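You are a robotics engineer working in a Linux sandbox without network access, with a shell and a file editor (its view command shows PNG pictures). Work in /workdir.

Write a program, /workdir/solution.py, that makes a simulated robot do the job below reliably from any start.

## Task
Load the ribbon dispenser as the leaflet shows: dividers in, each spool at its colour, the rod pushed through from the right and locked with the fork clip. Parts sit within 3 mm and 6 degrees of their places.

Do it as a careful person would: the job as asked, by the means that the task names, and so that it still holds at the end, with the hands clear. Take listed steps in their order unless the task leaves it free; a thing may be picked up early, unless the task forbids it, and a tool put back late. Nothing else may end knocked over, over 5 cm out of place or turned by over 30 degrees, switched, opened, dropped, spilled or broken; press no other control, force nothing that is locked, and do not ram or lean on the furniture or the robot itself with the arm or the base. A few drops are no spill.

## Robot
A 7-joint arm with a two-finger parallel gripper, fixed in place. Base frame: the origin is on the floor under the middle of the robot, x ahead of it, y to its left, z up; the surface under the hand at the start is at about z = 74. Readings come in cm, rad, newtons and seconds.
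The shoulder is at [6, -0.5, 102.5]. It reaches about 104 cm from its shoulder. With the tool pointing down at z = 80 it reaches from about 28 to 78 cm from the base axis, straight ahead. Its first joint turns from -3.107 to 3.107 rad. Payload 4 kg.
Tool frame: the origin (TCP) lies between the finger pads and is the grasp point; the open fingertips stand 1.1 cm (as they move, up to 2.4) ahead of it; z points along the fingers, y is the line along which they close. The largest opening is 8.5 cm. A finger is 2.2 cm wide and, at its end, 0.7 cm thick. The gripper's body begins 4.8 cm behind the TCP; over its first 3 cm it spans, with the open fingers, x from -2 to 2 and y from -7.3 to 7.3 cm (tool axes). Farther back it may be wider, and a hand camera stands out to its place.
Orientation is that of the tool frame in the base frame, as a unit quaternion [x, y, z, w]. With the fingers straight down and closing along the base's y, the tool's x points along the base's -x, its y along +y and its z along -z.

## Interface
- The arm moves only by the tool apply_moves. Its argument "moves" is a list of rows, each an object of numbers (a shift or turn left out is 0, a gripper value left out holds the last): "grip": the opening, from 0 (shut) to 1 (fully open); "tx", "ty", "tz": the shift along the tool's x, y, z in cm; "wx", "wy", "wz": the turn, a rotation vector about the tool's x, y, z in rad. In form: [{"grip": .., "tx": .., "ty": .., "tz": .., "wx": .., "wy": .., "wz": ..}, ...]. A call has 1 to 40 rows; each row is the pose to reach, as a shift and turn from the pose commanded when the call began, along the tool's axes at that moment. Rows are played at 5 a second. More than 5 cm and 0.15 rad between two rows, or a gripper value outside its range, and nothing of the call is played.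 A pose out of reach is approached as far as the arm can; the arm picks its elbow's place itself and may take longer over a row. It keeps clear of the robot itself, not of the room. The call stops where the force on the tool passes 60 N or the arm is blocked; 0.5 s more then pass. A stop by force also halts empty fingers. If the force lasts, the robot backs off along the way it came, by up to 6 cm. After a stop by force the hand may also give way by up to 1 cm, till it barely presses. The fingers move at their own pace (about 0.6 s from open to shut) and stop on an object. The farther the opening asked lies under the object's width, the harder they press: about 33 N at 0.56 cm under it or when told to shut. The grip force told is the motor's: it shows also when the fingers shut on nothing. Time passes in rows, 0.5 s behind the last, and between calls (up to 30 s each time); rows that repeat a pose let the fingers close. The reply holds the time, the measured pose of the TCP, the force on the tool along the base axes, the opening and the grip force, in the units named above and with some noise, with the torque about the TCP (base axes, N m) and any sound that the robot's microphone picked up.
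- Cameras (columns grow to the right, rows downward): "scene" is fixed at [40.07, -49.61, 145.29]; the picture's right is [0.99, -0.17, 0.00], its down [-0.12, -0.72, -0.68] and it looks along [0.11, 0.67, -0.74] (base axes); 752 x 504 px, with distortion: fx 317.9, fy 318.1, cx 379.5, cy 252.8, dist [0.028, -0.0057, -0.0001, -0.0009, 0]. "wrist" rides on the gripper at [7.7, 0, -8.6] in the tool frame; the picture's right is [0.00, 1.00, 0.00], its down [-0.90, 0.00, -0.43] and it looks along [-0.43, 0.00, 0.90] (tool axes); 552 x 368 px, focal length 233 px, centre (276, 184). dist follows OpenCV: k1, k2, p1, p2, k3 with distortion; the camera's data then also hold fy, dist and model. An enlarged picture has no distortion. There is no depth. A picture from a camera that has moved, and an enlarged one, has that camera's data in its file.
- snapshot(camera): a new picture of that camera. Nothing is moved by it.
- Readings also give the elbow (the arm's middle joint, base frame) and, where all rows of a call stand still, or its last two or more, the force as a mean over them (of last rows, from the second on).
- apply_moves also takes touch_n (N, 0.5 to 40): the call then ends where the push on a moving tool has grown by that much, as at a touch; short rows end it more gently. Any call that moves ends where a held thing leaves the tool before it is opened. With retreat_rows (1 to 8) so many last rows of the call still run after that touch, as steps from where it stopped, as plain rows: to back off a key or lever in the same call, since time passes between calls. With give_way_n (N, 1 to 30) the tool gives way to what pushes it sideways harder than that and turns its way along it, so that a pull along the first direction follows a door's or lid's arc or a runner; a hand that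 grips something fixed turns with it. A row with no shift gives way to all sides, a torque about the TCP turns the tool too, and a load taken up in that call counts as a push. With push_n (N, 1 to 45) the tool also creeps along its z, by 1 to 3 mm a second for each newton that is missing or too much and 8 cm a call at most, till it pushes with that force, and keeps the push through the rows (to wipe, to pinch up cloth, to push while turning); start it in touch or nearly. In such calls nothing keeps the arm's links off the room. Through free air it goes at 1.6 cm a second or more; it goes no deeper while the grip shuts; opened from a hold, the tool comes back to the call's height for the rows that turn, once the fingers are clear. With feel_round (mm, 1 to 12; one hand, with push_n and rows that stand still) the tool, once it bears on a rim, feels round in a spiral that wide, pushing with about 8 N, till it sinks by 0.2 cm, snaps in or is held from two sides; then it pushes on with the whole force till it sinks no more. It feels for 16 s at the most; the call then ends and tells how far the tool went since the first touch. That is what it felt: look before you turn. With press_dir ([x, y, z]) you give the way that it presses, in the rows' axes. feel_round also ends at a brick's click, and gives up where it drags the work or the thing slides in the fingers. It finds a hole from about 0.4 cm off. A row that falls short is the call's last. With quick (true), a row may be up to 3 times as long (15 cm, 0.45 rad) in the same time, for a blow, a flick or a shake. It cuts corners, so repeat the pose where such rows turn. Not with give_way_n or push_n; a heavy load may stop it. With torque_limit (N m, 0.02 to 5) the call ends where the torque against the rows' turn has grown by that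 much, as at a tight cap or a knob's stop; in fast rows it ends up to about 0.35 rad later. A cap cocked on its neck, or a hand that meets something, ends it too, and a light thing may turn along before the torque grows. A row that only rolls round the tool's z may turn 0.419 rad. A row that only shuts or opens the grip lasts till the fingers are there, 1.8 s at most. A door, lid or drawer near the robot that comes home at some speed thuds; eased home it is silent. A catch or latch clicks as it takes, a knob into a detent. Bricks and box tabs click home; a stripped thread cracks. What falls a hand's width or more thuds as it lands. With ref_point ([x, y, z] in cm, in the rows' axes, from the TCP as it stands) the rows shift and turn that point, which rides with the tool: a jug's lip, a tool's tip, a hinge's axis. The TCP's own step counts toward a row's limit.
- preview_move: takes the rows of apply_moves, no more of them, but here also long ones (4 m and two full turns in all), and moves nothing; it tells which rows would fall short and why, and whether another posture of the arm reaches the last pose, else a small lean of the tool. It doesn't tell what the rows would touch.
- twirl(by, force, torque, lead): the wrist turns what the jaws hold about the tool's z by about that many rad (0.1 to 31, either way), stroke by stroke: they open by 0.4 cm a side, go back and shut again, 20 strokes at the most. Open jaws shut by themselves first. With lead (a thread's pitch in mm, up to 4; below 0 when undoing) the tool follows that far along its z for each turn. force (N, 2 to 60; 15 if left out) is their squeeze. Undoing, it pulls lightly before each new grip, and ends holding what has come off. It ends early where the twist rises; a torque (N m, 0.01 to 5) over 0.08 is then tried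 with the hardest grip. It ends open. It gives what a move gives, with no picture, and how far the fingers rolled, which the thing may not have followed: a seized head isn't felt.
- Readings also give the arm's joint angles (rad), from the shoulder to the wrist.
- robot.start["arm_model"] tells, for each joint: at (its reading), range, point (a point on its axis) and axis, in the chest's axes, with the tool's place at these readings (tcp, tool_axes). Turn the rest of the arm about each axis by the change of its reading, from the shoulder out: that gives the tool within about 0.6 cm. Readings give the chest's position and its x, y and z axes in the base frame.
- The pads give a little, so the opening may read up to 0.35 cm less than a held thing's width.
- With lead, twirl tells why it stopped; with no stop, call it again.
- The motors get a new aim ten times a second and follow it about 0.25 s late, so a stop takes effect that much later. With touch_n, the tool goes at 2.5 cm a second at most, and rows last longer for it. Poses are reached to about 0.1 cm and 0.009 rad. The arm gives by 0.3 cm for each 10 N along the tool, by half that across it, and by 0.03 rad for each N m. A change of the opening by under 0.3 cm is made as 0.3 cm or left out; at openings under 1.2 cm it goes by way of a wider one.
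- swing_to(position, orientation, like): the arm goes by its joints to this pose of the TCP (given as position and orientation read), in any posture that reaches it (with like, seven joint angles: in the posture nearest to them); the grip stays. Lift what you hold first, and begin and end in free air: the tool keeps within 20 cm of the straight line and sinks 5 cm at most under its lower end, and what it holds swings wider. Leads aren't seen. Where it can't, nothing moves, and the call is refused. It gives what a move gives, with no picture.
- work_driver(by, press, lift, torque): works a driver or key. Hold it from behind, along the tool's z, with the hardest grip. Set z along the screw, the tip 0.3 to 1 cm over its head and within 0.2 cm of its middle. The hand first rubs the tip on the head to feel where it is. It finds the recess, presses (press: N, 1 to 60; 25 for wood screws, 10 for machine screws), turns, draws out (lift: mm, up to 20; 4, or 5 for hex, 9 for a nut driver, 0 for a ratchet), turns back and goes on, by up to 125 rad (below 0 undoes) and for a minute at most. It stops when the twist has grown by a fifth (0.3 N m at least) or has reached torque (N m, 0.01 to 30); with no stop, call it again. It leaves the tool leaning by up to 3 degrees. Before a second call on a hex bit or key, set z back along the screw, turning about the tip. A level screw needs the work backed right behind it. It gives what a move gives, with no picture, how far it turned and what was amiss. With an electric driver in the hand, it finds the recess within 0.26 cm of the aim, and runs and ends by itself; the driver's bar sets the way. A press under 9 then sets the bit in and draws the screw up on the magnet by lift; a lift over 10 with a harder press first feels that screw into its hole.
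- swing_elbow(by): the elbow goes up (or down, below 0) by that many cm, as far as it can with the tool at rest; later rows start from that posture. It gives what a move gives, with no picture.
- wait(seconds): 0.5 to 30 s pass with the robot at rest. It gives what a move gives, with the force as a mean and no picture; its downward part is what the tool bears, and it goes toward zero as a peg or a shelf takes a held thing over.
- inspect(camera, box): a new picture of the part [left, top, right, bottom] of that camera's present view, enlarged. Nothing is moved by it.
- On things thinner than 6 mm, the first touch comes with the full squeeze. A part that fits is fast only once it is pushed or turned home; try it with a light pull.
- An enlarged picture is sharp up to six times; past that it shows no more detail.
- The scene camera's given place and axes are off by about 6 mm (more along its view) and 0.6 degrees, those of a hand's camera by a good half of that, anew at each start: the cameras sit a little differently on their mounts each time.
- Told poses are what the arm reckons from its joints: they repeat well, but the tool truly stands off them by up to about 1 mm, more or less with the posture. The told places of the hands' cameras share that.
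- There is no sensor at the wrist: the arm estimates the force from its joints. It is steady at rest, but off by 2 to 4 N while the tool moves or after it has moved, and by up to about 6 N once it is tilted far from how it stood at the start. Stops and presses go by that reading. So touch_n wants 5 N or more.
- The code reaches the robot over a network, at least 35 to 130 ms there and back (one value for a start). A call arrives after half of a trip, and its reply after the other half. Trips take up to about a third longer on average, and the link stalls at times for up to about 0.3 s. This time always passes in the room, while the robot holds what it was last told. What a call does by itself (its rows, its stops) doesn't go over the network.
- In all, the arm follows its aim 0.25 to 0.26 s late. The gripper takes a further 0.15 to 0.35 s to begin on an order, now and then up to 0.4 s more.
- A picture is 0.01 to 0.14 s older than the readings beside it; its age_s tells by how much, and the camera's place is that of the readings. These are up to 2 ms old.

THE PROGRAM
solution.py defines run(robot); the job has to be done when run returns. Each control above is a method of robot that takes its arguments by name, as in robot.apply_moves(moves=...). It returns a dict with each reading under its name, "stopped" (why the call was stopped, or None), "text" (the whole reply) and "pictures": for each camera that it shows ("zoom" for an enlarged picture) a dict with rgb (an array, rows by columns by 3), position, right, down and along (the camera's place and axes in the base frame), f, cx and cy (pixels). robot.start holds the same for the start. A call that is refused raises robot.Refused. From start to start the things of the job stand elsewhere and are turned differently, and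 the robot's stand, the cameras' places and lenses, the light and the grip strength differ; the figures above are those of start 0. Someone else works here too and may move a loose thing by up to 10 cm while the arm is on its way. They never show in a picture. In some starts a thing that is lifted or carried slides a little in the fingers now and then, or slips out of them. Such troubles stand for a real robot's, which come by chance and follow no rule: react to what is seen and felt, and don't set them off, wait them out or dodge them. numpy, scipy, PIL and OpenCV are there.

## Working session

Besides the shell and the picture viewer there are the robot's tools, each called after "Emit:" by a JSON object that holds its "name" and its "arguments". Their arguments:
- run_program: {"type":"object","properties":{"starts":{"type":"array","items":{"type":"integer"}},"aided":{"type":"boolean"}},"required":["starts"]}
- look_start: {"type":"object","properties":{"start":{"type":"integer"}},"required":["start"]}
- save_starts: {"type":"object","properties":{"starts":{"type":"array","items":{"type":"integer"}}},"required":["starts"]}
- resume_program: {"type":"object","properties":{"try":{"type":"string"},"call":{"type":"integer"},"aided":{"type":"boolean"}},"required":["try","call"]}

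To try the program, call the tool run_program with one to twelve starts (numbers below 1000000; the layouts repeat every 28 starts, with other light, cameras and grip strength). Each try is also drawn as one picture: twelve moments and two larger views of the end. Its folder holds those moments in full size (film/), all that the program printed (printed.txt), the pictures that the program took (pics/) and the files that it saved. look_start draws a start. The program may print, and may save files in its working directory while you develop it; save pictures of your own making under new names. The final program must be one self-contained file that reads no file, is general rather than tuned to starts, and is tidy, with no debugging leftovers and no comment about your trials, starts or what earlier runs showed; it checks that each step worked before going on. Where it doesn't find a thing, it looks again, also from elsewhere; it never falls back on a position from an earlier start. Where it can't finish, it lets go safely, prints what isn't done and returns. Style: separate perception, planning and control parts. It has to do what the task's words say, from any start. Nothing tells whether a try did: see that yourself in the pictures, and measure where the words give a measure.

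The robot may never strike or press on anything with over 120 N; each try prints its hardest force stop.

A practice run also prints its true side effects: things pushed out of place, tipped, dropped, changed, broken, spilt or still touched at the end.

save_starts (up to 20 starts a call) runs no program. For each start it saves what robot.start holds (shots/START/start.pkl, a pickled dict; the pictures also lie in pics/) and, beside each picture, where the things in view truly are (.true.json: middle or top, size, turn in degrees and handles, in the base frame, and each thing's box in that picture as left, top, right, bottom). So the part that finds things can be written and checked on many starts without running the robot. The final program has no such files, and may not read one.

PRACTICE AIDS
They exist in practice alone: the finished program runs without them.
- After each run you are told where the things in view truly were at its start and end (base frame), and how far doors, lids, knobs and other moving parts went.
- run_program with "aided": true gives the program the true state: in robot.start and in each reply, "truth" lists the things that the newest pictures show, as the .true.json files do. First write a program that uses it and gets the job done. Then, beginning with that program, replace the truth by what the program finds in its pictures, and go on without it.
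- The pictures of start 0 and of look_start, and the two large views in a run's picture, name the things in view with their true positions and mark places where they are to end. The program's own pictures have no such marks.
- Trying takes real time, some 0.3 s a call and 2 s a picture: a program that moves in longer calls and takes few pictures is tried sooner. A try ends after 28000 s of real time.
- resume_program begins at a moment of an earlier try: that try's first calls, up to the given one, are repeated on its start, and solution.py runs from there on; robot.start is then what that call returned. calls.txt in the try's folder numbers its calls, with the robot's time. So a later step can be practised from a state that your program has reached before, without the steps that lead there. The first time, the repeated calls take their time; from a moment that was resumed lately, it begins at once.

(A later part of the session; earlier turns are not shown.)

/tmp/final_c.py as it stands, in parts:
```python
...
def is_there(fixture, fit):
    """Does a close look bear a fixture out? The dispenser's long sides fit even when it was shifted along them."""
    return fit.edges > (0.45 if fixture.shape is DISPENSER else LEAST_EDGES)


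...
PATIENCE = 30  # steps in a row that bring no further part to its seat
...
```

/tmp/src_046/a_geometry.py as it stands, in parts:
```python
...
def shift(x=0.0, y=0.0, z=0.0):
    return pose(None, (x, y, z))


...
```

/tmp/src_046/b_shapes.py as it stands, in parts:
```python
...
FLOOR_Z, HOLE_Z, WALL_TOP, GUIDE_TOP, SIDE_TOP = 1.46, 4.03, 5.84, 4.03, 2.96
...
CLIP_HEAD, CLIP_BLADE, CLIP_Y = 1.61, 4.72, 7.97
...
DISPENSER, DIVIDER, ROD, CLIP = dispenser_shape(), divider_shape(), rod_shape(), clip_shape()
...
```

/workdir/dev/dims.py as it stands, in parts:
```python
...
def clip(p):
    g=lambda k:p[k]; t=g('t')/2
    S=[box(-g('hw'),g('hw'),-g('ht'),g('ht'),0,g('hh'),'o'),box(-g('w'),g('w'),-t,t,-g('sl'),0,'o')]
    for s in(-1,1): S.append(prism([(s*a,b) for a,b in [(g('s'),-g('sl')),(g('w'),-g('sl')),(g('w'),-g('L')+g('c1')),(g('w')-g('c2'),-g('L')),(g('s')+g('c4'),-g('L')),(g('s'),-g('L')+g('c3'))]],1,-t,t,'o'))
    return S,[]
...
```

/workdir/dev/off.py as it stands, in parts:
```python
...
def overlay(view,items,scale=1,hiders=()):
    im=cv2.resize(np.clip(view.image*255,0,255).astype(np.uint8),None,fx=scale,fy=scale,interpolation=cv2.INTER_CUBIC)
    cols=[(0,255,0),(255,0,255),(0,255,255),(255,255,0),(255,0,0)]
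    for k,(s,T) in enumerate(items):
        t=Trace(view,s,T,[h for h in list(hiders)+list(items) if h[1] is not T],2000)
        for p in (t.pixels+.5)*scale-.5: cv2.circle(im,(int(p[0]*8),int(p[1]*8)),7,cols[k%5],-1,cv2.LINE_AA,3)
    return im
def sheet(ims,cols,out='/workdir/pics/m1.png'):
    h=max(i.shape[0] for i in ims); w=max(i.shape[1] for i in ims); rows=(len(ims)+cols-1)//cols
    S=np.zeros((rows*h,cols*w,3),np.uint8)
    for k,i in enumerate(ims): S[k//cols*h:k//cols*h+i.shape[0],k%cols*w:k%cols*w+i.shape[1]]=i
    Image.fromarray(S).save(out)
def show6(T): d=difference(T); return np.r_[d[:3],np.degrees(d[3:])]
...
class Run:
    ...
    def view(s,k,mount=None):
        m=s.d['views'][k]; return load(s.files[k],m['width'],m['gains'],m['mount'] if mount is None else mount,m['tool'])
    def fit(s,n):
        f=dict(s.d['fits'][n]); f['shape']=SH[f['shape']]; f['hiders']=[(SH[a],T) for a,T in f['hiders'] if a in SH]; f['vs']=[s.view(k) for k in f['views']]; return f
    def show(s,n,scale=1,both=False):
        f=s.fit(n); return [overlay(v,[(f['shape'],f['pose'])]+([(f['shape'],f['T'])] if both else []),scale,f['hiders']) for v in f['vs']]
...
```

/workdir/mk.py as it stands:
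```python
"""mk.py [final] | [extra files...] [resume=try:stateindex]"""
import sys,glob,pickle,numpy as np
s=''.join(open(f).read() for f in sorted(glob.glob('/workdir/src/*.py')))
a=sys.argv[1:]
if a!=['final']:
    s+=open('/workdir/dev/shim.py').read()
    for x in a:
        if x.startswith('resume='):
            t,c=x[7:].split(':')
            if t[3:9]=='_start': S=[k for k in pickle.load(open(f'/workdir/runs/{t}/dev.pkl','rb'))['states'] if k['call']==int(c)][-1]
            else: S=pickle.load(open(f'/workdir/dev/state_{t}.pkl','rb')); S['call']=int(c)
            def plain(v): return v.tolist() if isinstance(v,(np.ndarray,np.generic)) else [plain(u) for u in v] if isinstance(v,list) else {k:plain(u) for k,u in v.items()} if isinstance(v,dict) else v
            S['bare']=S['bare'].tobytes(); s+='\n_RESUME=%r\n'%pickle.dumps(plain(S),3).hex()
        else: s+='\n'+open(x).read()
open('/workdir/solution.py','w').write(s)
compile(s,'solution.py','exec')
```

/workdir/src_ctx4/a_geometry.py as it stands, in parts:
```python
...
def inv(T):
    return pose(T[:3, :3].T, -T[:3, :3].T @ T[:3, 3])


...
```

Emit:
{"name": "run_program", "arguments": {"starts": [538,539,540,541,542,543,544,545,546,547,548,549]}}

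```text
start 538: the program ran to its end; ended at 470 s after 282 calls; force stops 0; side effects: none; picture: runs/046_start538/film.png
truly, at the start (base frame, cm): white ribbon dispenser middle [62.6, 1.5, 76.9], turned -95.0 degrees; red ribbon spool middle [47.7, 8.5, 77.1], turned -172.0 degrees; yellow ribbon spool middle [45.3, 24.6, 77.1], turned -172.0 degrees; green ribbon spool middle [48.4, 3.2, 77.1], turned -172.0 degrees; blue ribbon spool middle [46.1, 19.2, 77.1], turned -172.0 degrees; pink ribbon spool middle [46.9, 13.9, 77.1], turned -172.0 degrees; black divider middle [73.6, 12.5, 77.3], turned -90.0 degrees; black divider middle [73.6, 8.0, 77.3], turned -90.0 degrees; black divider middle [73.6, 3.5, 77.3], turned -90.0 degrees; black divider middle [73.6, -1.0, 77.3], turned -90.0 degrees; orange fork clip middle [56.7, 19.2, 74.5], turned -87.0 degrees; spindle rod middle [50.2, -20.2, 76.5], turned 22.0 degrees; spool rest middle [46.9, 13.9, 74.6], turned -82.0 degrees
truly, at the end (base frame, cm): white ribbon dispenser middle [62.6, 1.5, 76.9], turned -96.0 degrees; red ribbon spool middle [63.1, 7.1, 78.0], turned 175.0 degrees; yellow ribbon spool middle [62.9, 4.1, 78.0], turned 174.0 degrees; green ribbon spool middle [62.6, 1.4, 78.0], turned -6.0 degrees; blue ribbon spool middle [62.3, -1.6, 78.0], turned -6.0 degrees; pink ribbon spool middle [62.0, -4.4, 78.0], turned -6.0 degrees; black divider middle [63.0, 5.5, 78.2], turned -95.0 degrees; black divider middle [62.7, 2.7, 78.2], turned -95.0 degrees; black divider middle [62.4, -0.1, 78.2], turned -95.0 degrees; black divider middle [62.2, -3.0, 78.2], turned -95.0 degrees; orange fork clip middle [63.3, 9.2, 78.7], turned 84.0 degrees; spindle rod middle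 [62.5, 1.0, 78.0], turned -6.0 degrees; divider rest middle [73.6, 7.9, 74.9], turned -90.0 degrees; leaflet middle [88.2, 3.0, 87.3], turned -90.0 degrees; spool rest middle [46.9, 13.9, 74.6], turned -82.0 degrees; rod rest middle [49.8, -19.2, 75.4], turned -68.0 degrees
The dispenser is loaded and locked.

start 539: the program ran to its end; ended at 580 s after 343 calls; force stops 0; side effects: none; picture: runs/046_start539/film.png
truly, at the start (base frame, cm): white ribbon dispenser middle [66.8, -1.9, 76.9], turned -97.0 degrees; red ribbon spool middle [52.0, 4.5, 77.1], turned 179.0 degrees; yellow ribbon spool middle [52.4, 20.7, 77.1], turned 179.0 degrees; green ribbon spool middle [51.9, -0.9, 77.1], turned 179.0 degrees; blue ribbon spool middle [52.2, 15.3, 77.1], turned 179.0 degrees; pink ribbon spool middle [52.1, 9.9, 77.1], turned 179.0 degrees; black divider middle [78.6, 7.5, 77.3], turned -90.0 degrees; black divider middle [78.6, 3.0, 77.3], turned -90.0 degrees; black divider middle [78.6, -1.5, 77.3], turned -90.0 degrees; black divider middle [78.6, -6.0, 77.3], turned -90.0 degrees; orange fork clip middle [65.3, 15.3, 74.5], turned -24.0 degrees; spindle rod middle [49.1, -15.5, 76.5], turned 7.0 degrees; spool rest middle [52.1, 9.9, 74.6], turned -91.0 degrees; rod rest middle [49.1, -14.4, 75.4], turned -83.0 degrees; divider rest middle [78.6, 3.0, 74.9], turned -90.0 degrees
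truly, at the end (base frame, cm): white ribbon dispenser middle [66.8, -1.9, 76.9], turned -97.0 degrees; red ribbon spool middle [67.4, 3.4, 78.0], turned -6.0 degrees; yellow ribbon spool middle [67.1, 0.7, 78.0], turned -7.0 degrees; green ribbon spool middle [66.8, -2.2, 78.0], turned -7.0 degrees; blue ribbon spool middle [66.4, -5.0, 78.0], turned -8.0 degrees; pink ribbon spool middle [66.0, -7.8, 78.0], turned -7.0 degrees; black divider middle [66.5, -3.6, 78.2], turned -97.0 degrees; black divider middle [67.3, 2.1, 78.2], turned -97.0 degrees; black divider middle [67.0, -0.7, 78.2], turned -97.0 degrees; black divider middle [66.3, -6.4, 78.2], turned -96.0 degrees; orange fork clip middle [67.7, 5.8, 78.7], turned 84.0 degrees; spindle rod middle [66.7, -2.4, 78.0], turned -7.0 degrees; divider rest middle [78.6, 3.0, 74.9], turned -90.0 degrees; leaflet middle [93.7, -0.6, 87.3], turned -91.0 degrees; spool rest middle [52.1, 9.9, 74.6], turned -91.0 degrees; rod rest middle [49.1, -14.4, 75.4], turned -84.0 degrees
part slipped out of the fingers. | The dispenser is loaded and locked.

start 540: the program ran to its end; ended at 493 s after 295 calls; force stops 0; side effects: none; picture: runs/046_start540/film.png
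truly, at the start (base frame, cm): white ribbon dispenser middle [66.5, 2.3, 76.9], turned -97.0 degrees; red ribbon spool middle [44.7, 6.8, 77.1], turned 148.0 degrees; yellow ribbon spool middle [53.4, 20.5, 77.1], turned 148.0 degrees; green ribbon spool middle [41.8, 2.2, 77.1], turned 148.0 degrees; blue ribbon spool middle [50.5, 15.9, 77.1], turned 148.0 degrees; pink ribbon spool middle [47.6, 11.3, 77.1], turned 148.0 degrees; black divider middle [78.3, 8.6, 77.3], turned -86.0 degrees; black divider middle [78.6, 4.1, 77.3], turned -86.0 degrees; black divider middle [78.9, -0.4, 77.3], turned -86.0 degrees; black divider middle [79.2, -4.9, 77.3], turned -86.0 degrees; orange fork clip middle [62.6, 19.1, 74.5], turned -85.0 degrees; spindle rod middle [48.9, -12.9, 76.5], turned -30.0 degrees; rod rest middle [49.5, -11.9, 75.4], turned -120.0 degrees; spool rest middle [47.6, 11.3, 74.6], turned -122.0 degrees
truly, at the end (base frame, cm): white ribbon dispenser middle [66.5, 2.3, 76.9], turned -97.0 degrees; red ribbon spool middle [67.3, 7.7, 78.0], turned -7.0 degrees; yellow ribbon spool middle [66.9, 4.9, 78.0], turned 173.0 degrees; green ribbon spool middle [66.5, 2.0, 78.0], turned -7.0 degrees; blue ribbon spool middle [66.2, -0.8, 78.0], turned 173.0 degrees; pink ribbon spool middle [65.8, -3.5, 78.0], turned -7.0 degrees; black divider middle [66.7, 3.4, 78.2], turned -97.0 degrees; black divider middle [65.9, -2.2, 78.2], turned -97.0 degrees; black divider middle [66.4, 0.6, 78.2], turned -97.0 degrees; black divider middle [67.1, 6.3, 78.2], turned -97.0 degrees; orange fork clip middle [67.6, 10.0, 78.7], turned 83.0 degrees; spindle rod middle [66.5, 1.8, 78.0], turned -7.0 degrees; divider rest middle [78.6, 4.1, 74.9], turned -86.0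 degrees; leaflet middle [94.1, -4.9, 87.3], turned -90.0 degrees; spool rest middle [47.6, 11.3, 74.6], turned -122.0 degrees; rod rest middle [49.5, -11.9, 75.4], turned -120.0 degrees
The dispenser is loaded and locked.

start 541: the program ran to its end; ended at 478 s after 277 calls; force stops 0; side effects: none; picture: runs/046_start541/film.png
truly, at the start (base frame, cm): white ribbon dispenser middle [61.4, -7.3, 76.9], turned -78.0 degrees; red ribbon spool middle [47.7, 0.1, 77.1], turned -163.0 degrees; yellow ribbon spool middle [43.1, 15.6, 77.1], turned -163.0 degrees; green ribbon spool middle [49.2, -5.1, 77.1], turned -163.0 degrees; blue ribbon spool middle [44.6, 10.4, 77.1], turned -163.0 degrees; pink ribbon spool middle [46.1, 5.2, 77.1], turned -163.0 degrees; black divider middle [73.6, 2.5, 77.3], turned -90.0 degrees; black divider middle [73.6, -2.0, 77.3], turned -90.0 degrees; black divider middle [73.6, -6.5, 77.3], turned -90.0 degrees; black divider middle [73.6, -11.0, 77.3], turned -90.0 degrees; orange fork clip middle [67.3, 17.6, 74.5], turned -89.0 degrees; spindle rod middle [53.3, -30.5, 76.5], turned -27.0 degrees; spool rest middle [46.1, 5.2, 74.6], turned -73.0 degrees
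truly, at the end (base frame, cm): white ribbon dispenser middle [61.4, -7.3, 76.9], turned -78.0 degrees; red ribbon spool middle [60.3, -1.9, 78.0], turned -168.0 degrees; yellow ribbon spool middle [60.9, -4.7, 78.0], turned 12.0 degrees; green ribbon spool middle [61.4, -7.6, 78.0], turned 12.0 degrees; blue ribbon spool middle [62.0, -10.4, 78.0], turned -168.0 degrees; pink ribbon spool middle [62.6, -13.1, 78.0], turned 12.0 degrees; black divider middle [61.8, -8.9, 78.2], turned -78.0 degrees; black divider middle [60.6, -3.3, 78.2], turned -78.0 degrees; black divider middle [61.2, -6.1, 78.2], turned -78.0 degrees; black divider middle [62.4, -11.7, 78.2], turned -78.0 degrees; orange fork clip middle [59.8, 0.3, 78.7], turned 102.0 degrees; spindle rod middle [61.5, -7.8, 78.0], turned 12.0 degrees; divider rest middle [73.6, -2.0, 74.9], turned -90.0 degrees; leaflet middle [88.2, -7.0, 87.3], turned -90.0 degrees; spool rest middle [46.1, 5.2, 74.6], turned -73.0 degrees; rod rest middle [53.8, -29.5, 75.4], turned -117.0 degrees
The dispenser is loaded and locked.

start 542: the program ran to its end; ended at 529 s after 297 calls; force stops 0; side effects: none; picture: runs/046_start542/film.png
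truly, at the start (base frame, cm): white ribbon dispenser middle [60.9, -8.4, 76.9], turned -91.0 degrees; red ribbon spool middle [48.4, -4.8, 77.1], turned 175.0 degrees; yellow ribbon spool middle [49.9, 11.3, 77.1], turned 175.0 degrees; green ribbon spool middle [47.9, -10.2, 77.1], turned 175.0 degrees; blue ribbon spool middle [49.4, 5.9, 77.1], turned 175.0 degrees; pink ribbon spool middle [48.9, 0.5, 77.1], turned 175.0 degrees; black divider middle [71.7, -4.9, 77.3], turned -92.0 degrees; black divider middle [71.5, -9.4, 77.3], turned -92.0 degrees; black divider middle [71.3, -13.9, 77.3], turned -92.0 degrees; black divider middle [71.1, -18.4, 77.3], turned -92.0 degrees; orange fork clip middle [65.2, 14.9, 74.5], turned -8.0 degrees; spindle rod middle [44.5, -24.7, 76.5], turned 26.0 degrees; rod rest middle [44.0, -23.7, 75.4], turned -64.0 degrees; white shelf bar middle [49.8, -53.8, 74.8], turned -90.0 degrees; white shelf bar middle [57.3, -53.8, 74.8], turned -90.0 degrees
truly, at the end (base frame, cm): white ribbon dispenser middle [60.9, -8.4, 76.9], turned -91.0 degrees; red ribbon spool middle [61.0, -3.0, 78.0], turned 178.0 degrees; yellow ribbon spool middle [61.0, -5.8, 78.0], turned -179.0 degrees; green ribbon spool middle [60.9, -8.7, 78.0], turned 179.0 degrees; blue ribbon spool middle [60.9, -11.4, 78.0], turned 178.0 degrees; pink ribbon spool middle [60.8, -14.4, 78.0], turned 178.0 degrees; black divider middle [61.0, -4.4, 78.2], turned -91.0 degrees; black divider middle [60.9, -7.2, 78.2], turned -91.0 degrees; black divider middle [60.8, -10.1, 78.2], turned -92.0 degrees; black divider middle [60.8, -13.0, 78.2], turned -91.0 degrees; orange fork clip middle [61.0, -0.7, 78.7], turned 89.0 degrees; spindle rod middle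 [60.8, -8.9, 78.0], turned -1.0 degrees; spool rest middle [48.9, 0.5, 74.6], turned -95.0 degrees; divider rest middle [71.5, -9.4, 74.9], turned -92.0 degrees; rod rest middle [44.0, -23.7, 75.4], turned -64.0 degrees; leaflet middle [88.7, -6.6, 87.3], turned -89.0 degrees
The dispenser is loaded and locked.

start 543: the program ran to its end; ended at 510 s after 295 calls; force stops 0; side effects: none; picture: runs/046_start543/film.png
truly, at the start (base frame, cm): white ribbon dispenser middle [60.5, -10.2, 76.9], turned -88.0 degrees; red ribbon spool middle [42.8, -17.5, 77.1], turned 180.0 degrees; yellow ribbon spool middle [42.9, -1.3, 77.1], turned 180.0 degrees; green ribbon spool middle [42.8, -22.9, 77.1], turned 180.0 degrees; blue ribbon spool middle [42.9, -6.7, 77.1], turned 180.0 degrees; pink ribbon spool middle [42.8, -12.1, 77.1], turned 180.0 degrees; black divider middle [73.6, -2.5, 77.3], turned -90.0 degrees; black divider middle [73.6, -7.0, 77.3], turned -90.0 degrees; black divider middle [73.6, -11.5, 77.3], turned -90.0 degrees; black divider middle [73.6, -16.0, 77.3], turned -90.0 degrees; orange fork clip middle [62.0, 6.5, 74.5], turned -112.0 degrees; spindle rod middle [56.5, -34.8, 76.5], turned -28.0 degrees; spool rest middle [42.8, -12.1, 74.6], turned -90.0 degrees
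truly, at the end (base frame, cm): white ribbon dispenser middle [60.5, -10.2, 76.9], turned -88.0 degrees; red ribbon spool middle [60.2, -4.7, 78.0], turned -178.0 degrees; yellow ribbon spool middle [60.4, -7.6, 78.0], turned -178.0 degrees; green ribbon spool middle [60.6, -10.5, 78.0], turned 2.0 degrees; blue ribbon spool middle [60.6, -13.3, 78.0], turned 2.0 degrees; pink ribbon spool middle [60.7, -16.3, 78.0], turned 2.0 degrees; black divider middle [60.4, -9.0, 78.2], turned -88.0 degrees; black divider middle [60.7, -14.8, 78.2], turned -88.0 degrees; black divider middle [60.6, -11.9, 78.2], turned -88.0 degrees; black divider middle [60.4, -6.2, 78.2], turned -88.0 degrees; orange fork clip middle [60.2, -2.5, 78.7], turned 92.0 degrees; spindle rod middle [60.5, -10.7, 78.0], turned 2.0 degrees; divider rest middle [73.6, -7.0, 74.9], turned -90.0 degrees; leaflet middle [88.2, -12.0, 87.3], turned -90.0 degrees; spool rest middle [42.8, -12.1, 74.6], turned -90.0 degrees; rod rest middle [57.0, -33.8, 75.4], turned -118.0 degrees
The dispenser is loaded and locked.

start 544: the program ran to its end; ended at 558 s after 327 calls; force stops 0; side effects: none; picture: runs/046_start544/film.png
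truly, at the start (base frame, cm): white ribbon dispenser middle [60.4, -14.4, 76.9], turned 91.0 degrees; red ribbon spool middle [48.1, -15.3, 77.1], turned 172.0 degrees; yellow ribbon spool middle [50.3, 0.8, 77.1], turned 172.0 degrees; green ribbon spool middle [47.4, -20.6, 77.1], turned 172.0 degrees; blue ribbon spool middle [49.6, -4.6, 77.1], turned 172.0 degrees; pink ribbon spool middle [48.8, -9.9, 77.1], turned 172.0 degrees; black divider middle [72.5, -8.5, 77.3], turned -86.0 degrees; black divider middle [72.8, -13.0, 77.3], turned -86.0 degrees; black divider middle [73.1, -17.5, 77.3], turned -86.0 degrees; black divider middle [73.4, -22.0, 77.3], turned -86.0 degrees; orange fork clip middle [69.2, 10.2, 74.5], turned -62.0 degrees; spindle rod middle [46.9, -36.7, 76.5], turned -27.0 degrees; rod rest middle [47.5, -35.8, 75.4], turned -117.0 degrees; spool rest middle [48.8, -9.9, 74.6], turned -98.0 degrees
truly, at the end (base frame, cm): white ribbon dispenser middle [60.4, -14.6, 76.9], turned 92.0 degrees; red ribbon spool middle [60.4, -20.0, 78.0], turned -176.0 degrees; yellow ribbon spool middle [60.4, -17.1, 78.0], turned -178.0 degrees; green ribbon spool middle [60.3, -14.4, 78.0], turned -179.0 degrees; blue ribbon spool middle [60.2, -11.5, 78.0], turned 1.0 degrees; pink ribbon spool middle [60.2, -8.7, 78.0], turned -178.0 degrees; black divider middle [60.4, -18.6, 78.2], turned -88.0 degrees; black divider middle [60.3, -12.9, 78.2], turned -89.0 degrees; black divider middle [60.3, -10.1, 78.2], turned -89.0 degrees; black divider middle [60.3, -15.8, 78.2], turned -88.0 degrees; orange fork clip middle [60.5, -22.3, 78.7], turned -89.0 degrees; spindle rod middle [60.4, -13.9, 78.0], turned -178.0 degrees; rod rest middle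 [47.4, -35.7, 75.4], turned -117.0 degrees; spool rest middle [48.8, -9.9, 74.6], turned -98.0 degrees; divider rest middle [72.8, -13.0, 74.9], turned -86.0 degrees; leaflet middle [88.2, -17.0, 87.3], turned -90.0 degrees
dispenser is not where it was. | clip is not where it should be. | The dispenser is loaded and locked.

start 545: the program ran to its end; ended at 634 s after 372 calls; force stops 0; side effects: none; picture: runs/046_start545/film.png
truly, at the start (base frame, cm): white ribbon dispenser middle [60.6, 1.9, 76.9], turned -92.0 degrees; red ribbon spool middle [48.4, 11.4, 77.1], turned -178.0 degrees; yellow ribbon spool middle [47.7, 27.5, 77.1], turned -178.0 degrees; green ribbon spool middle [48.6, 6.0, 77.1], turned -178.0 degrees; blue ribbon spool middle [47.9, 22.1, 77.1], turned -178.0 degrees; pink ribbon spool middle [48.2, 16.7, 77.1], turned -178.0 degrees; black divider middle [72.0, 12.9, 77.3], turned -91.0 degrees; black divider middle [71.9, 8.4, 77.3], turned -91.0 degrees; black divider middle [71.8, 3.9, 77.3], turned -91.0 degrees; black divider middle [71.7, -0.6, 77.3], turned -91.0 degrees; orange fork clip middle [72.4, 27.7, 74.5], turned -155.0 degrees; spindle rod middle [48.6, -11.0, 76.5], turned -5.0 degrees; spool rest middle [48.2, 16.7, 74.6], turned -88.0 degrees; rod rest middle [48.8, -9.9, 75.4], turned -95.0 degrees; divider rest middle [71.9, 8.4, 74.9], turned -91.0 degrees
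truly, at the end (base frame, cm): white ribbon dispenser middle [60.6, 2.0, 76.9], turned -92.0 degrees; red ribbon spool middle [60.8, 7.5, 78.0], turned 178.0 degrees; yellow ribbon spool middle [60.7, 4.7, 78.0], turned -2.0 degrees; green ribbon spool middle [60.6, 1.9, 78.0], turned -2.0 degrees; blue ribbon spool middle [60.4, -1.1, 78.0], turned -2.0 degrees; pink ribbon spool middle [60.3, -3.9, 78.0], turned 178.0 degrees; black divider middle [60.7, 3.2, 78.2], turned -92.0 degrees; black divider middle [60.7, 6.0, 78.2], turned -92.0 degrees; black divider middle [60.6, 0.3, 78.2], turned -92.0 degrees; orange fork clip middle [60.8, 9.7, 78.7], turned 88.0 degrees; spindle rod middle [60.5, 1.5, 78.0], turned -2.0 degrees; spool rest middle [48.2, 16.7, 74.6], turned -88.0 degrees; divider rest middle [71.9, 8.4, 74.9], turned -91.0 degrees; rod rest middle [48.8, -9.9, 75.4], turned -95.0 degrees; leaflet middle [88.7, 2.2, 87.3], turned -91.0 degrees
part slipped out of the fingers. | The dispenser is loaded and locked.

start 546: the program ran to its end; ended at 465 s after 281 calls; force stops 0; side effects: none; picture: runs/046_start546/film.png
truly, at the start (base frame, cm): white ribbon dispenser middle [63.2, -9.2, 76.9], turned -90.0 degrees; red ribbon spool middle [47.6, -10.3, 77.1], turned 161.0 degrees; yellow ribbon spool middle [52.8, 5.0, 77.1], turned 161.0 degrees; green ribbon spool middle [45.9, -15.5, 77.1], turned 161.0 degrees; blue ribbon spool middle [51.1, -0.1, 77.1], turned 161.0 degrees; pink ribbon spool middle [49.3, -5.2, 77.1], turned 161.0 degrees; black divider middle [73.5, -3.7, 77.3], turned -90.0 degrees; black divider middle [73.5, -8.2, 77.3], turned -90.0 degrees; black divider middle [73.5, -12.7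, 77.3], turned -90.0 degrees; black divider middle [73.6, -17.2, 77.3], turned -90.0 degrees; orange fork clip middle [69.6, 10.3, 74.5], turned -159.0 degrees; spindle rod middle [58.5, -32.3, 76.5], turned -29.0 degrees; spool rest middle [49.3, -5.2, 74.6], turned -109.0 degrees; pink sweet roll middle [49.8, 52.0, 77.8], turned -90.0 degrees; blue sweet roll middle [40.8, 52.0, 77.8], turned -90.0 degrees; green sweet roll middle [49.8, 58.0, 77.8], turned -90.0 degrees
truly, at the end (base frame, cm): white ribbon dispenser middle [63.2, -9.2, 76.9], turned -90.0 degrees; red ribbon spool middle [63.1, -3.7, 78.0], turned 0.0 degrees; yellow ribbon spool middle [63.2, -6.7, 78.0], turned -179.0 degrees; green ribbon spool middle [63.1, -9.5, 78.0], turned 1.0 degrees; blue ribbon spool middle [63.3, -12.2, 78.0], turned -179.0 degrees; pink ribbon spool middle [63.2, -15.1, 78.0], turned 1.0 degrees; black divider middle [63.2, -10.9, 78.2], turned -90.0 degrees; black divider middle [63.2, -5.2, 78.2], turned -90.0 degrees; black divider middle [63.2, -8.0, 78.2], turned -90.0 degrees; black divider middle [63.2, -13.7, 78.2], turned -90.0 degrees; orange fork clip middle [63.2, -1.5, 78.7], turned -90.0 degrees; spindle rod middle [63.2, -9.7, 78.0], turned 0.0 degrees; spool rest middle [49.3, -5.2, 74.6], turned -109.0 degrees; divider rest middle [73.5, -8.2, 74.9], turned -90.0 degrees; leaflet middle [88.2, -12.0, 87.3], turned -90.0 degrees; rod rest middle [59.1, -31.3, 75.4], turned -119.0 degrees
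The dispenser is loaded and locked.

start 547: the program ran to its end; ended at 462 s after 277 calls; force stops 0; side effects: none; picture: runs/046_start547/film.png
truly, at the start (base frame, cm): white ribbon dispenser middle [60.1, 4.6, 76.9], turned -85.0 degrees; red ribbon spool middle [43.6, 5.2, 77.1], turned 173.0 degrees; yellow ribbon spool middle [45.5, 21.3, 77.1], turned 173.0 degrees; green ribbon spool middle [43.0, -0.1, 77.1], turned 173.0 degrees; blue ribbon spool middle [44.8, 16.0, 77.1], turned 173.0 degrees; pink ribbon spool middle [44.2, 10.6, 77.1], turned 173.0 degrees; black divider middle [71.1, 10.3, 77.3], turned -90.0 degrees; black divider middle [71.1, 5.8, 77.3], turned -90.0 degrees; black divider middle [71.1, 1.3, 77.3], turned -90.0 degrees; black divider middle [71.1, -3.2, 77.3], turned -90.0 degrees; orange fork clip middle [57.7, 20.3, 74.5], turned -23.0 degrees; spindle rod middle [52.4, -21.1, 76.5], turned -14.0 degrees; spool rest middle [44.2, 10.6, 74.6], turned -97.0 degrees; divider rest middle [71.1, 5.8, 74.9], turned -90.0 degrees
truly, at the end (base frame, cm): white ribbon dispenser middle [60.1, 4.6, 76.9], turned -85.0 degrees; red ribbon spool middle [59.7, 10.0, 78.0], turned 5.0 degrees; yellow ribbon spool middle [60.0, 7.3, 78.0], turned -175.0 degrees; green ribbon spool middle [60.3, 4.3, 78.0], turned -175.0 degrees; blue ribbon spool middle [60.5, 1.5, 78.0], turned 5.0 degrees; pink ribbon spool middle [60.8, -1.2, 78.0], turned -174.0 degrees; black divider middle [60.1, 5.8, 78.2], turned -85.0 degrees; black divider middle [59.8, 8.6, 78.2], turned -85.0 degrees; black divider middle [60.3, 2.9, 78.2], turned -85.0 degrees; black divider middle [60.6, 0.1, 78.2], turned -85.0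 degrees; orange fork clip middle [59.4, 12.3, 78.7], turned 95.0 degrees; spindle rod middle [60.2, 4.2, 78.0], turned 5.0 degrees; divider rest middle [71.1, 5.8, 74.9], turned -90.0 degrees; leaflet middle [88.2, 3.0, 87.3], turned -90.0 degrees; spool rest middle [44.2, 10.6, 74.6], turned -97.0 degrees; rod rest middle [52.7, -20.1, 75.4], turned -104.0 degrees
The dispenser is loaded and locked.

start 548: the program ran to its end; ended at 608 s after 356 calls; force stops 0; side effects: none; picture: runs/046_start548/film.png
truly, at the start (base frame, cm): white ribbon dispenser middle [61.5, -4.1, 76.9], turned -95.0 degrees; red ribbon spool middle [45.5, 0.4, 77.1], turned -177.0 degrees; yellow ribbon spool middle [44.6, 16.6, 77.1], turned -177.0 degrees; green ribbon spool middle [45.8, -5.0, 77.1], turned -177.0 degrees; blue ribbon spool middle [44.9, 11.2, 77.1], turned -177.0 degrees; pink ribbon spool middle [45.2, 5.8, 77.1], turned -177.0 degrees; black divider middle [73.6, 2.5, 77.3], turned -90.0 degrees; black divider middle [73.6, -2.0, 77.3], turned -90.0 degrees; black divider middle [73.6, -6.5, 77.3], turned -90.0 degrees; black divider middle [73.6, -11.0, 77.3], turned -90.0 degrees; orange fork clip middle [57.4, 16.1, 74.5], turned 48.0 degrees; spindle rod middle [50.4, -30.2, 76.5], turned 25.0 degrees; rod rest middle [50.0, -29.1, 75.4], turned -65.0 degrees; white shelf bar middle [49.8, -53.8, 74.8], turned -90.0 degrees; white shelf bar middle [57.3, -53.8, 74.8], turned -90.0 degrees; white shelf bar middle [64.8, -53.8, 74.8], turned -90.0 degrees
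truly, at the end (base frame, cm): white ribbon dispenser middle [61.5, -4.1, 76.9], turned -95.0 degrees; red ribbon spool middle [62.0, 1.4, 78.0], turned -5.0 degrees; yellow ribbon spool middle [61.7, -1.4, 78.0], turned -5.0 degrees; green ribbon spool middle [61.5, -4.2, 78.0], turned -6.0 degrees; blue ribbon spool middle [61.2, -7.2, 78.0], turned -6.0 degrees; pink ribbon spool middle [60.9, -9.9, 78.0], turned 175.0 degrees; black divider middle [61.8, -0.1, 78.2], turned -95.0 degrees; black divider middle [61.4, -5.7, 78.2], turned -95.0 degrees; black divider middle [61.6, -2.9, 78.2], turned -95.0 degrees; black divider middle [61.1, -8.6, 78.2], turned -95.0 degrees; orange fork clip middle [62.3, 3.5, 78.7], turned 85.0 degrees; spindle rod middle [61.5, -4.6, 78.0], turned 175.0 degrees; divider rest middle [73.6, -2.0, 74.9], turned -90.0 degrees; leaflet middle [88.6, -7.0, 87.3], turned -90.0 degrees; spool rest middle [45.2, 5.8, 74.6], turned -87.0 degrees; rod rest middle [50.0, -29.1, 75.4], turned -66.0 degrees
part slipped out of the fingers.x2 | The dispenser is loaded and locked.

start 549: the program ran to its end; ended at 496 s after 281 calls; force stops 0; side effects: none; picture: runs/046_start549/film.png
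truly, at the start (base frame, cm): white ribbon dispenser middle [60.0, 13.2, 76.9], turned -94.0 degrees; red ribbon spool middle [47.9, 20.2, 77.1], turned -159.0 degrees; yellow ribbon spool middle [42.0, 35.3, 77.1], turned -159.0 degrees; green ribbon spool middle [49.8, 15.2, 77.1], turned -159.0 degrees; blue ribbon spool middle [44.0, 30.3, 77.1], turned -159.0 degrees; pink ribbon spool middle [45.9, 25.2, 77.1], turned -159.0 degrees; black divider middle [72.8, 16.0, 77.3], turned -94.0 degrees; black divider middle [72.4, 11.5, 77.3], turned -94.0 degrees; black divider middle [72.1, 7.0, 77.3], turned -94.0 degrees; black divider middle [71.8, 2.5, 77.3], turned -94.0 degrees; orange fork clip middle [62.7, 34.5, 74.5], turned -121.0 degrees; spindle rod middle [47.0, -2.9, 76.5], turned 7.0 degrees; rod rest middle [46.9, -1.8, 75.4], turned -83.0 degrees; white shelf bar middle [49.8, -33.8, 74.8], turned -90.0 degrees; white shelf bar middle [57.3, -33.8, 74.8], turned -90.0 degrees; white shelf bar middle [64.8, -33.8, 74.8], turned -90.0 degrees
truly, at the end (base frame, cm): white ribbon dispenser middle [60.0, 13.2, 76.9], turned -94.0 degrees; red ribbon spool middle [60.6, 18.7, 78.0], turned -4.0 degrees; yellow ribbon spool middle [60.4, 15.9, 78.0], turned -4.0 degrees; green ribbon spool middle [60.1, 13.1, 78.0], turned 176.0 degrees; blue ribbon spool middle [59.9, 10.3, 78.0], turned -4.0 degrees; pink ribbon spool middle [59.7, 7.4, 78.0], turned -4.0 degrees; black divider middle [59.7, 8.7, 78.2], turned -94.0 degrees; black divider middle [60.2, 14.4, 78.2], turned -94.0 degrees; black divider middle [60.4, 17.3, 78.2], turned -94.0 degrees; black divider middle [60.0, 11.6, 78.2], turned -94.0 degrees; orange fork clip middle [60.6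, 21.0, 78.7], turned 86.0 degrees; spindle rod middle [60.0, 12.7, 78.0], turned 176.0 degrees; divider rest middle [72.4, 11.5, 74.9], turned -94.0 degrees; leaflet middle [88.8, 10.6, 87.3], turned -91.0 degrees; spool rest middle [45.9, 25.2, 74.6], turned -69.0 degrees; rod rest middle [46.9, -1.8, 75.4], turned -83.0 degrees
The dispenser is loaded and locked.
```

```bash
cd /workdir && sed -n '/^pick.*clip/,$p' runs/046_start544/log.txt | grep -v "find_fixture\|find_seated rod" | cut -c1-140 | tail -32; for s in 539 545 548; do echo == $s; grep -E "^(pick|put|press|back|SETB)" runs/046_start$s/log.txt | awk '{printf "%s:%s ", $1, $4}'; echo; done; cat > /tmp/v5.py <<'EOF'
exec(open('/workdir/dev/off.py').read())
R=Run('046_start545')
fs=[f for f in R.d['fits'] if f['who']=='measure' and f['shape']=='rod']
ims=[np.clip(R.view(k).image*255,0,255).astype(np.uint8) for k in fs[-2]['views'][:1]]
R=Run('046_start544')
ns=[n for n,f in enumerate(R.d['fits']) if f['who']=='measure' and f['shape']=='clip']
ims+=R.show(ns[-1])
sheet([cv2.resize(i,(552,368)) for i in ims],2)
EOF
python3 /tmp/v5.py
```

```text
   fit#350 look_over rack [100, 101] d [0.17 -0.02 0.02 | 0.0 0.0 0.1] e0.62 t0.97 s1.00
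   fit#351 look_over rack [100, 101] d [0.00 0.00 -0.01 | 0.0 0.0 0.0] e0.62 t0.97 s1.00
   fit#352 look_over spool_rest [102, 103] d [-0.14 0.02 -0.04 | 0.0 0.0 0.1] e0.71 t0.99 s1.00
   fit#353 look_over spool_rest [102, 103] d [-0.00 0.01 -0.04 | 0.0 0.0 -0.0] e0.73 t1.00 s1.00
   fit#354 look_over rod_rest [104, 105] d [0.16 0.33 -0.00 | 0.0 0.0 -1.1] e0.48 t0.98 s1.00
   fit#355 look_over rod_rest [104, 105] d [-0.16 -0.02 -0.01 | 0.0 0.0 -1.0] e0.35 t0.95 s1.00
   fit#356 look_over rod_rest [104, 105] d [-0.00 0.00 -0.01 | 0.0 0.0 0.0] e0.48 t0.98 s1.00
   fit#357 look_over rod_rest [104, 105] d [-0.00 0.31 -0.01 | 0.0 0.0 -0.0] e0.35 t0.95 s1.00
put @290 t500 clip
   fit#358 measure_held clip [107, 108] d [-0.01 -0.01 -0.05 | -0.9 0.7 0.9] e0.73 t0.95 s1.00
   fit#359 measure_fixture dispenser [106, 107, 108] d [-0.13 -0.03 0.06 | 0.0 0.0 0.2] e0.76 t0.60 s0.13
   glide @299 touch off [-0.01 -0.67 -0.06] F [1.5, -0.5, -1.7] 
   glide @300 touch off [ 0.02 -0.02  0.61] F [0.2, -0.7, 0.7] 
let_go @300 t518 lean 60 left [-0.01 0.13 0.03 | 9.6 0.5 0.4]
   fit#360 measure_fixture dispenser [109] d [-0.03 -0.04 0.13 | 0.0 0.0 -0.3] e0.79 t0.76 s0.12
   fit#361 measure clip [109] d [0.00 0.03 -0.07 | -1.2 0.4 0.3] e0.38 t0.91 s0.50
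   fit#362 measure clip [109] d [-0.03 0.09 -0.11 | 0.0 -0.0 0.0] e0.43 t0.91 s0.50
SETBACK @304 the clip is not where it should be
take_stock @305 t524 
   fit#395 look_over dispenser [112, 113] d [-0.32 0.05 0.04 | 0.0 0.0 -0.4] e0.77 t0.73 s0.47
   find_seated clip #398 [60.50 -22.39 80.18 | -0.1 -0.4 -178.7] e0.72 t0.96 s0.61
   fit#399 look_over dispenser [112, 113] d [-0.00 0.00 0.02 | 0.0 0.0 0.0] e0.83 t0.77 s0.46
   fit#400 look_over rack [114, 115] d [0.21 -0.02 -0.01 | 0.0 0.0 0.1] e0.56 t0.96 s1.00
   fit#401 look_over rack [114, 115] d [0.00 0.00 -0.02 | 0.0 0.0 0.0] e0.56 t0.96 s1.00
   fit#402 look_over spool_rest [116, 117] d [-0.27 -0.08 -0.05 | 0.0 0.0 -0.1] e0.73 t1.00 s1.00
   fit#403 look_over spool_rest [116, 117] d [0.00 0.00 -0.04 | 0.0 0.0 -0.0] e0.74 t1.00 s1.00
   fit#404 look_over rod_rest [118, 119] d [0.28 0.25 -0.06 | 0.0 0.0 -0.3] e0.57 t0.99 s1.00
   fit#405 look_over rod_rest [118, 119] d [-0.27 -0.09 -0.04 | 0.0 0.0 -0.3] e0.39 t0.93 s1.00
   fit#406 look_over rod_rest [118, 119] d [-0.00 0.00 -0.06 | 0.0 0.0 0.0] e0.57 t0.99 s1.00
   fit#407 look_over rod_rest [118, 119] d [0.01 -0.01 -0.03 | 0.0 0.0 -0.1] e0.38 t0.92 s1.00
finish @325 t556 
cpu 81 calls 327 pics 120
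== 539
pick:divider put:divider pick:divider put:divider pick:divider put:divider pick:divider SETBACK:part pick:divider put:divider pick:red put:red pick:yellow put:yellow pick:green put:green pick:blue put:blue pick:pink put:pink pick:rod put:rod pick:clip put:clip pick:clip put:clip 
== 545
pick:divider put:divider pick:divider SETBACK:part pick:divider put:divider pick:divider put:divider pick:divider put:divider pick:red put:red pick:yellow put:yellow pick:green put:green pick:blue put:blue pick:pink put:pink pick:rod put:rod pick:clip put:clip back_out: put:clip back_out: put:clip back_out: put:clip pick:clip put:clip press_clip: 
== 548
pick:divider put:divider pick:divider put:divider pick:divider SETBACK:part pick:divider put:divider pick:divider put:divider pick:red put:red pick:yellow put:yellow pick:green put:green pick:blue put:blue pick:pink put:pink pick:rod put:rod pick:clip put:clip SETBACK:part pick:clip put:clip press_clip: 
```

View /workdir/pics/m1.png

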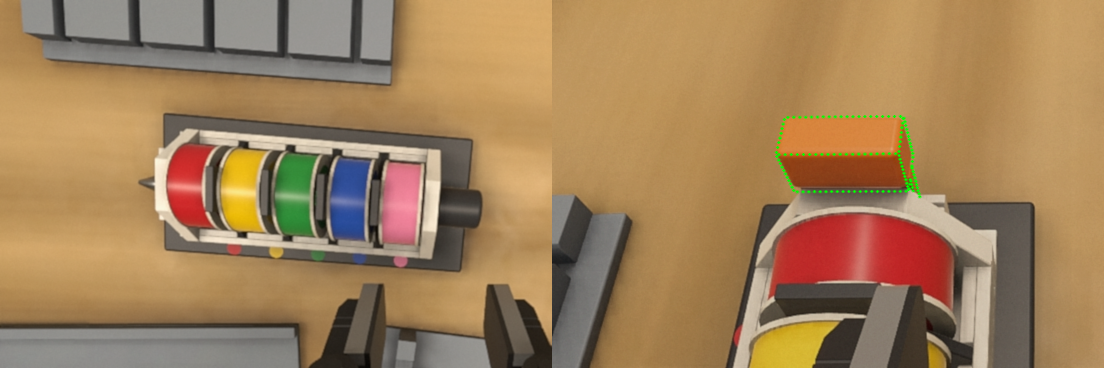

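```bash
cd /workdir && sed -n '/^pick.*clip/,$p' runs/046_start545/log.txt | grep -v "find_fixture\|find_seated rod" | cut -c1-130 | head -62
```

```text
pick @290 t490 clip
   fit#443 measure clip [105, 106] d [0.01 -0.17 0.03 | 0.5 -0.5 0.2] e0.53 t0.99 s1.00
   fit#444 measure clip [106] d [0.03 0.12 0.00 | -0.0 0.0 0.0] e0.58 t0.99 s1.00
   plan w2.9 o4.4 c0.5 tool [69.18 26.13 76.68 lean 40 cost 4.4 cpu 0.6
   fit#446 measure clip [105, 106, 107] d [-0.01 0.02 -0.13 | -0.0 0.0 0.0] e0.57 t0.99 s1.00
   fit#447 measure clip [107] d [0.00 0.18 0.01 | 0.0 0.0 0.0] e0.68 t0.99 s1.00
   fit#449 measure_held clip [108] d [0.03 -0.01 0.16 | 0.4 1.9 -1.4] e0.67 t0.99 s1.00
put @301 t507 clip
   fit#450 measure_held clip [109, 110] d [-0.01 0.00 0.04 | -0.2 -0.3 -0.2] e0.80 t0.98 s1.00
   fit#451 measure_fixture dispenser [109, 110] d [0.03 -0.01 0.01 | 0.0 0.0 -0.1] e0.74 t0.58 s0.07
   glide @309 touch off [0.03 0.07 3.1 ] F [-1.8, 0.3, 2.1] 
back_out @309 t522 
put @310 t523 clip
   fit#452 measure_held clip [112, 113] d [-0.03 0.02 0.22 | -0.2 -8.8 0.8] e0.77 t0.98 s1.00
   fit#453 measure_fixture dispenser [111, 112, 113] d [-0.03 0.02 -0.01 | 0.0 0.0 -0.2] e0.70 t0.56 s0.15
   glide @320 touch off [0.07 0.03 3.03] F [-2.1, -0.1, 0.8] 
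back_out @320 t536 
put @321 t538 clip
   fit#454 measure_held clip [115, 116] d [0.05 -0.01 0.45 | -0.5 -4.6 0.2] e0.60 t0.94 s1.00
   fit#455 measure_fixture dispenser [114, 115, 116] d [0.04 0.00 -0.02 | 0.0 0.0 0.2] e0.76 t0.62 s0.19
   glide @332 touch off [0.03 0.03 2.95] F [-3.1, -0.1, 1.9] 
back_out @332 t552 
put @333 t553 clip
let_go @336 t570 lean 53 left [0.06 -0.51 -0.01 | 0.4 0.2 0.0]
   fit#456 measure clip [117] d [0.05 -0.10 0.02 | -0.2 0.1 -1.8] e0.58 t1.00 s1.00
   fit#457 measure clip [117] d [0.00 0.00 -0.00 | 0.0 0.0 0.0] e0.58 t1.00 s1.00
pick @340 t575 clip
   fit#459 measure clip [118, 119] d [-0.00 0.01 0.07 | -1.4 -0.1 0.1] e0.68 t0.93 s1.00
   fit#460 measure clip [119] d [-0.01 0.01 -0.00 | 0.0 -0.0 -0.0] e0.66 t1.00 s1.00
   plan w2.9 o4.4 c0.5 tool [58.41 -19.09 76.6 lean 40 cost 3.8 cpu 0.7
   fit#462 measure clip [118, 119, 120] d [0.00 -0.01 -0.05 | -0.0 0.0 -0.1] e0.66 t0.95 s1.00
   fit#463 measure clip [120] d [0.02 0.02 0.04 | 0.0 0.0 -0.0] e0.59 t0.99 s1.00
   fit#465 measure_held clip [121] d [-0.18 0.04 0.17 | -0.2 0.2 -0.2] e0.67 t0.97 s1.00
put @351 t596 clip
   fit#466 measure_held clip [122, 123] d [0.03 -0.01 -0.04 | 0.1 0.5 -0.2] e0.71 t0.94 s1.00
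   fit#467 measure_fixture dispenser [122, 123] d [-0.01 -0.01 -0.00 | 0.0 0.0 0.2] e0.61 t0.65 s0.09
   glide @358 touch off [ 0.13  0.77 -0.31] F [-2.5, 0.2, -0.1] 
   glide @359 touch off [ 0.16 -0.02  0.47] F [-2.6, 0.4, 2.1] 
let_go @359 t613 lean 44 left [0.09 0.07 0.02 | 9.0 -0.1 0.1]
   fit#468 measure_fixture dispenser [124] d [-0.02 0.05 -0.09 | 0.0 0.0 0.1] e0.70 t0.91 s0.15
   fit#469 measure clip [124] d [0.07 0.02 0.35 | -0.4 0.5 0.2] e0.63 t0.92 s0.57
   fit#470 measure clip [124] d [0.00 -0.01 0.01 | -0.0 -0.0 -0.0] e0.62 t0.92 s0.57
press_clip @363 t617 
   glide @367 touch off [ 0.22 -0.03  3.11] F [-1.9, -1.3, 5.4] 
   fit#471 measure_fixture dispenser [125] d [0.02 0.02 0.01 | 0.0 0.0 -0.2] e0.68 t0.72 s0.15
   fit#472 measure clip [125] d [-0.01 0.05 -0.36 | 1.1 0.0 0.3] e0.70 t0.97 s0.73
   fit#473 measure clip [125] d [0.01 0.02 -0.05 | -0.0 0.0 0.0] e0.73 t0.97 s0.73
finish @370 t631 
cpu 98 calls 372 pics 126
```

```bash
cd /workdir && grep -n "GUIDE_TOP\b.*=\|CLIP_Y.*=\|FLOOR_Z.*=\|CLIP_BLADE.*=\|HOLE_Z.*=" src/b_shapes.py; cat > /tmp/v6.py <<'EOF'
exec(open('/workdir/dev/off.py').read())
R=Run('046_start545')
ims=[]
for n in (450,452,454,466):
    f=R.fit(n); g=R.fit(n+1); v=f['vs'][-1]
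    ims.append(overlay(v,[(CLIP,f['pose'])]))
    T=inv(g['pose']@shift(0,CLIP_Y,FLOOR_Z+CLIP_BLADE))@f['pose']; print(n,show6(T),v.width, show6(inv(v.tool)@f['pose']))
sheet([cv2.resize(i,(480,320)) for i in ims],4)
EOF
python3 /tmp/v6.py; grep -A6 -h "^put.*clip" runs/04[56]*/log.txt | grep -E "glide" | awk '{print $5,$6,$7,$8,$9}' | tr '\n' ';' | cut -c1-1500
```

```text
14:FLOOR_Z, HOLE_Z, WALL_TOP, GUIDE_TOP, SIDE_TOP = 1.46, 4.03, 5.84, 4.03, 2.96
24:CLIP_HEAD, CLIP_BLADE, CLIP_Y = 1.61, 4.72, 7.97
450 [  -0.11   -0.05    5.78    0.22  -14.93 -178.98] 3.01 [   0.24   -0.02    3.11 -100.82  -98.23   42.02]
452 [  0.     0.19   5.73   0.65   1.21 179.5 ] 3.01 [  -0.03    0.01    3.34 -106.02 -104.68   35.63]
454 [  0.01   0.2    5.41   0.49   8.39 179.25] 3.01 [  -0.12    0.01    3.79 -109.05 -107.8    32.34]
466 [ 0.1  -0.05  5.6  -9.31 -0.12 -0.46] 3.01 [ -0.31   0.03   3.04 101.53 100.96  40.99]
[ 0.07 -0.75 0.03] F;[ 0.04 -0.04 0.66] F;[-0.03 0.75 0.02] F [2.0,;[ 0.03 -0.02 0.67] F;[ 0.02 -0.07 0.86] F;[ 0.06 0.57 -0.09] F;[ 0.11 -0.36 -0.13] F;[ 0.15 -0.02 0.69] F;[-0.07 0.34 0.02] F [1.3,;[-0.02 0.04 0.79] F [0.8,;[ 0.05 -0.15 0.98] F;[ 0.02 0.56 -0.05] F;[0.09 0.12 0.89] F [-2.2,;[0.06 0.16 0.88] F [0.4,;[ 0.14 -0.12 0.73] F;[-0.04 0.66 0.01] F [1.2,;[0.06 0.11 0.86] F [3.3,;[0.01 0.4 0.01] F [-1.0,;[0.05 0. 0.78] F [-0.4,;[-0.1 0.07 0.89] F [1.0,;[0.06 0.82 0.03] F [2.2,;[0.07 0.06 0.82] F [2.1,;[0.03 0.43 0.09] F [-3.3,;[0. 0.04 0.9 ] F;[ 0.04 -0.04 0.93] F;[-0.01 0.26 1.9 ] F;[-0.1 -0.07 0.8 ] F;[0.09 0.17 0.71] F [1.9,;[-0.14 0.58 -0.04] F [-1.4,;[-0.03 0.14 0.89] F [-1.4,;[-0.03 -0.09 0.77] F [-0.3,;[-0.11 0.34 0.15] F [2.0,;[-0.05 -0.07 0.93] F [-0.1,;[-0.04 -0.06 0.68] F [-1.5,;[0.06 0.21 1.06] F [1.1,;[-0.01 -0.67 -0.06] F [1.5,;[ 0.02 -0.02 0.61] F;[0.03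 0.07 3.1 ] F;[0.07 0.03 3.03] F [-2.1,;[0.03 0.03 2.95] F [-3.1,;[ 0.13 0.77 -0.31] F;[ 0.16 -0.02 0.47] F;[0.02 0.82 0.01] F [-1.6,;[0.03 0.04 0.84] F [0.8,;[-0.1 0.72 0.01] F [-1.0,;[ 0.01 -0.04 1.02] F;[ 0.01 0.7 -0.03] F;[0.01 0.15 0.85] F [0.8,;
```

View /workdir/pics/m1.png

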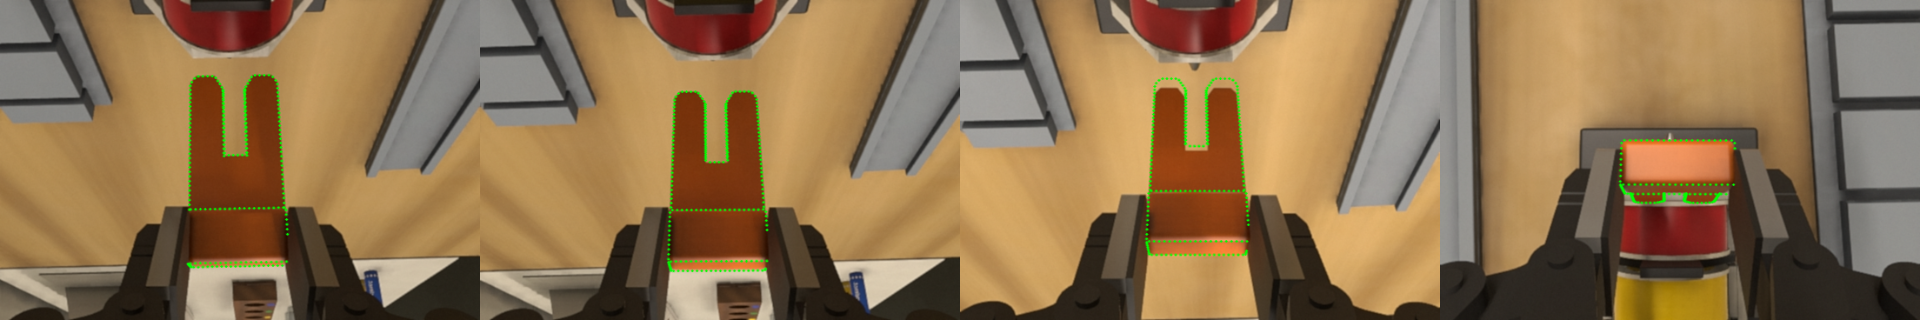

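```bash
cd /workdir && python3 mk.py final && cmp solution.py /tmp/final_c.py && grep -nE "open\(|pickle|truth|_log|TODO" solution.py
```

```text
(no output)
```

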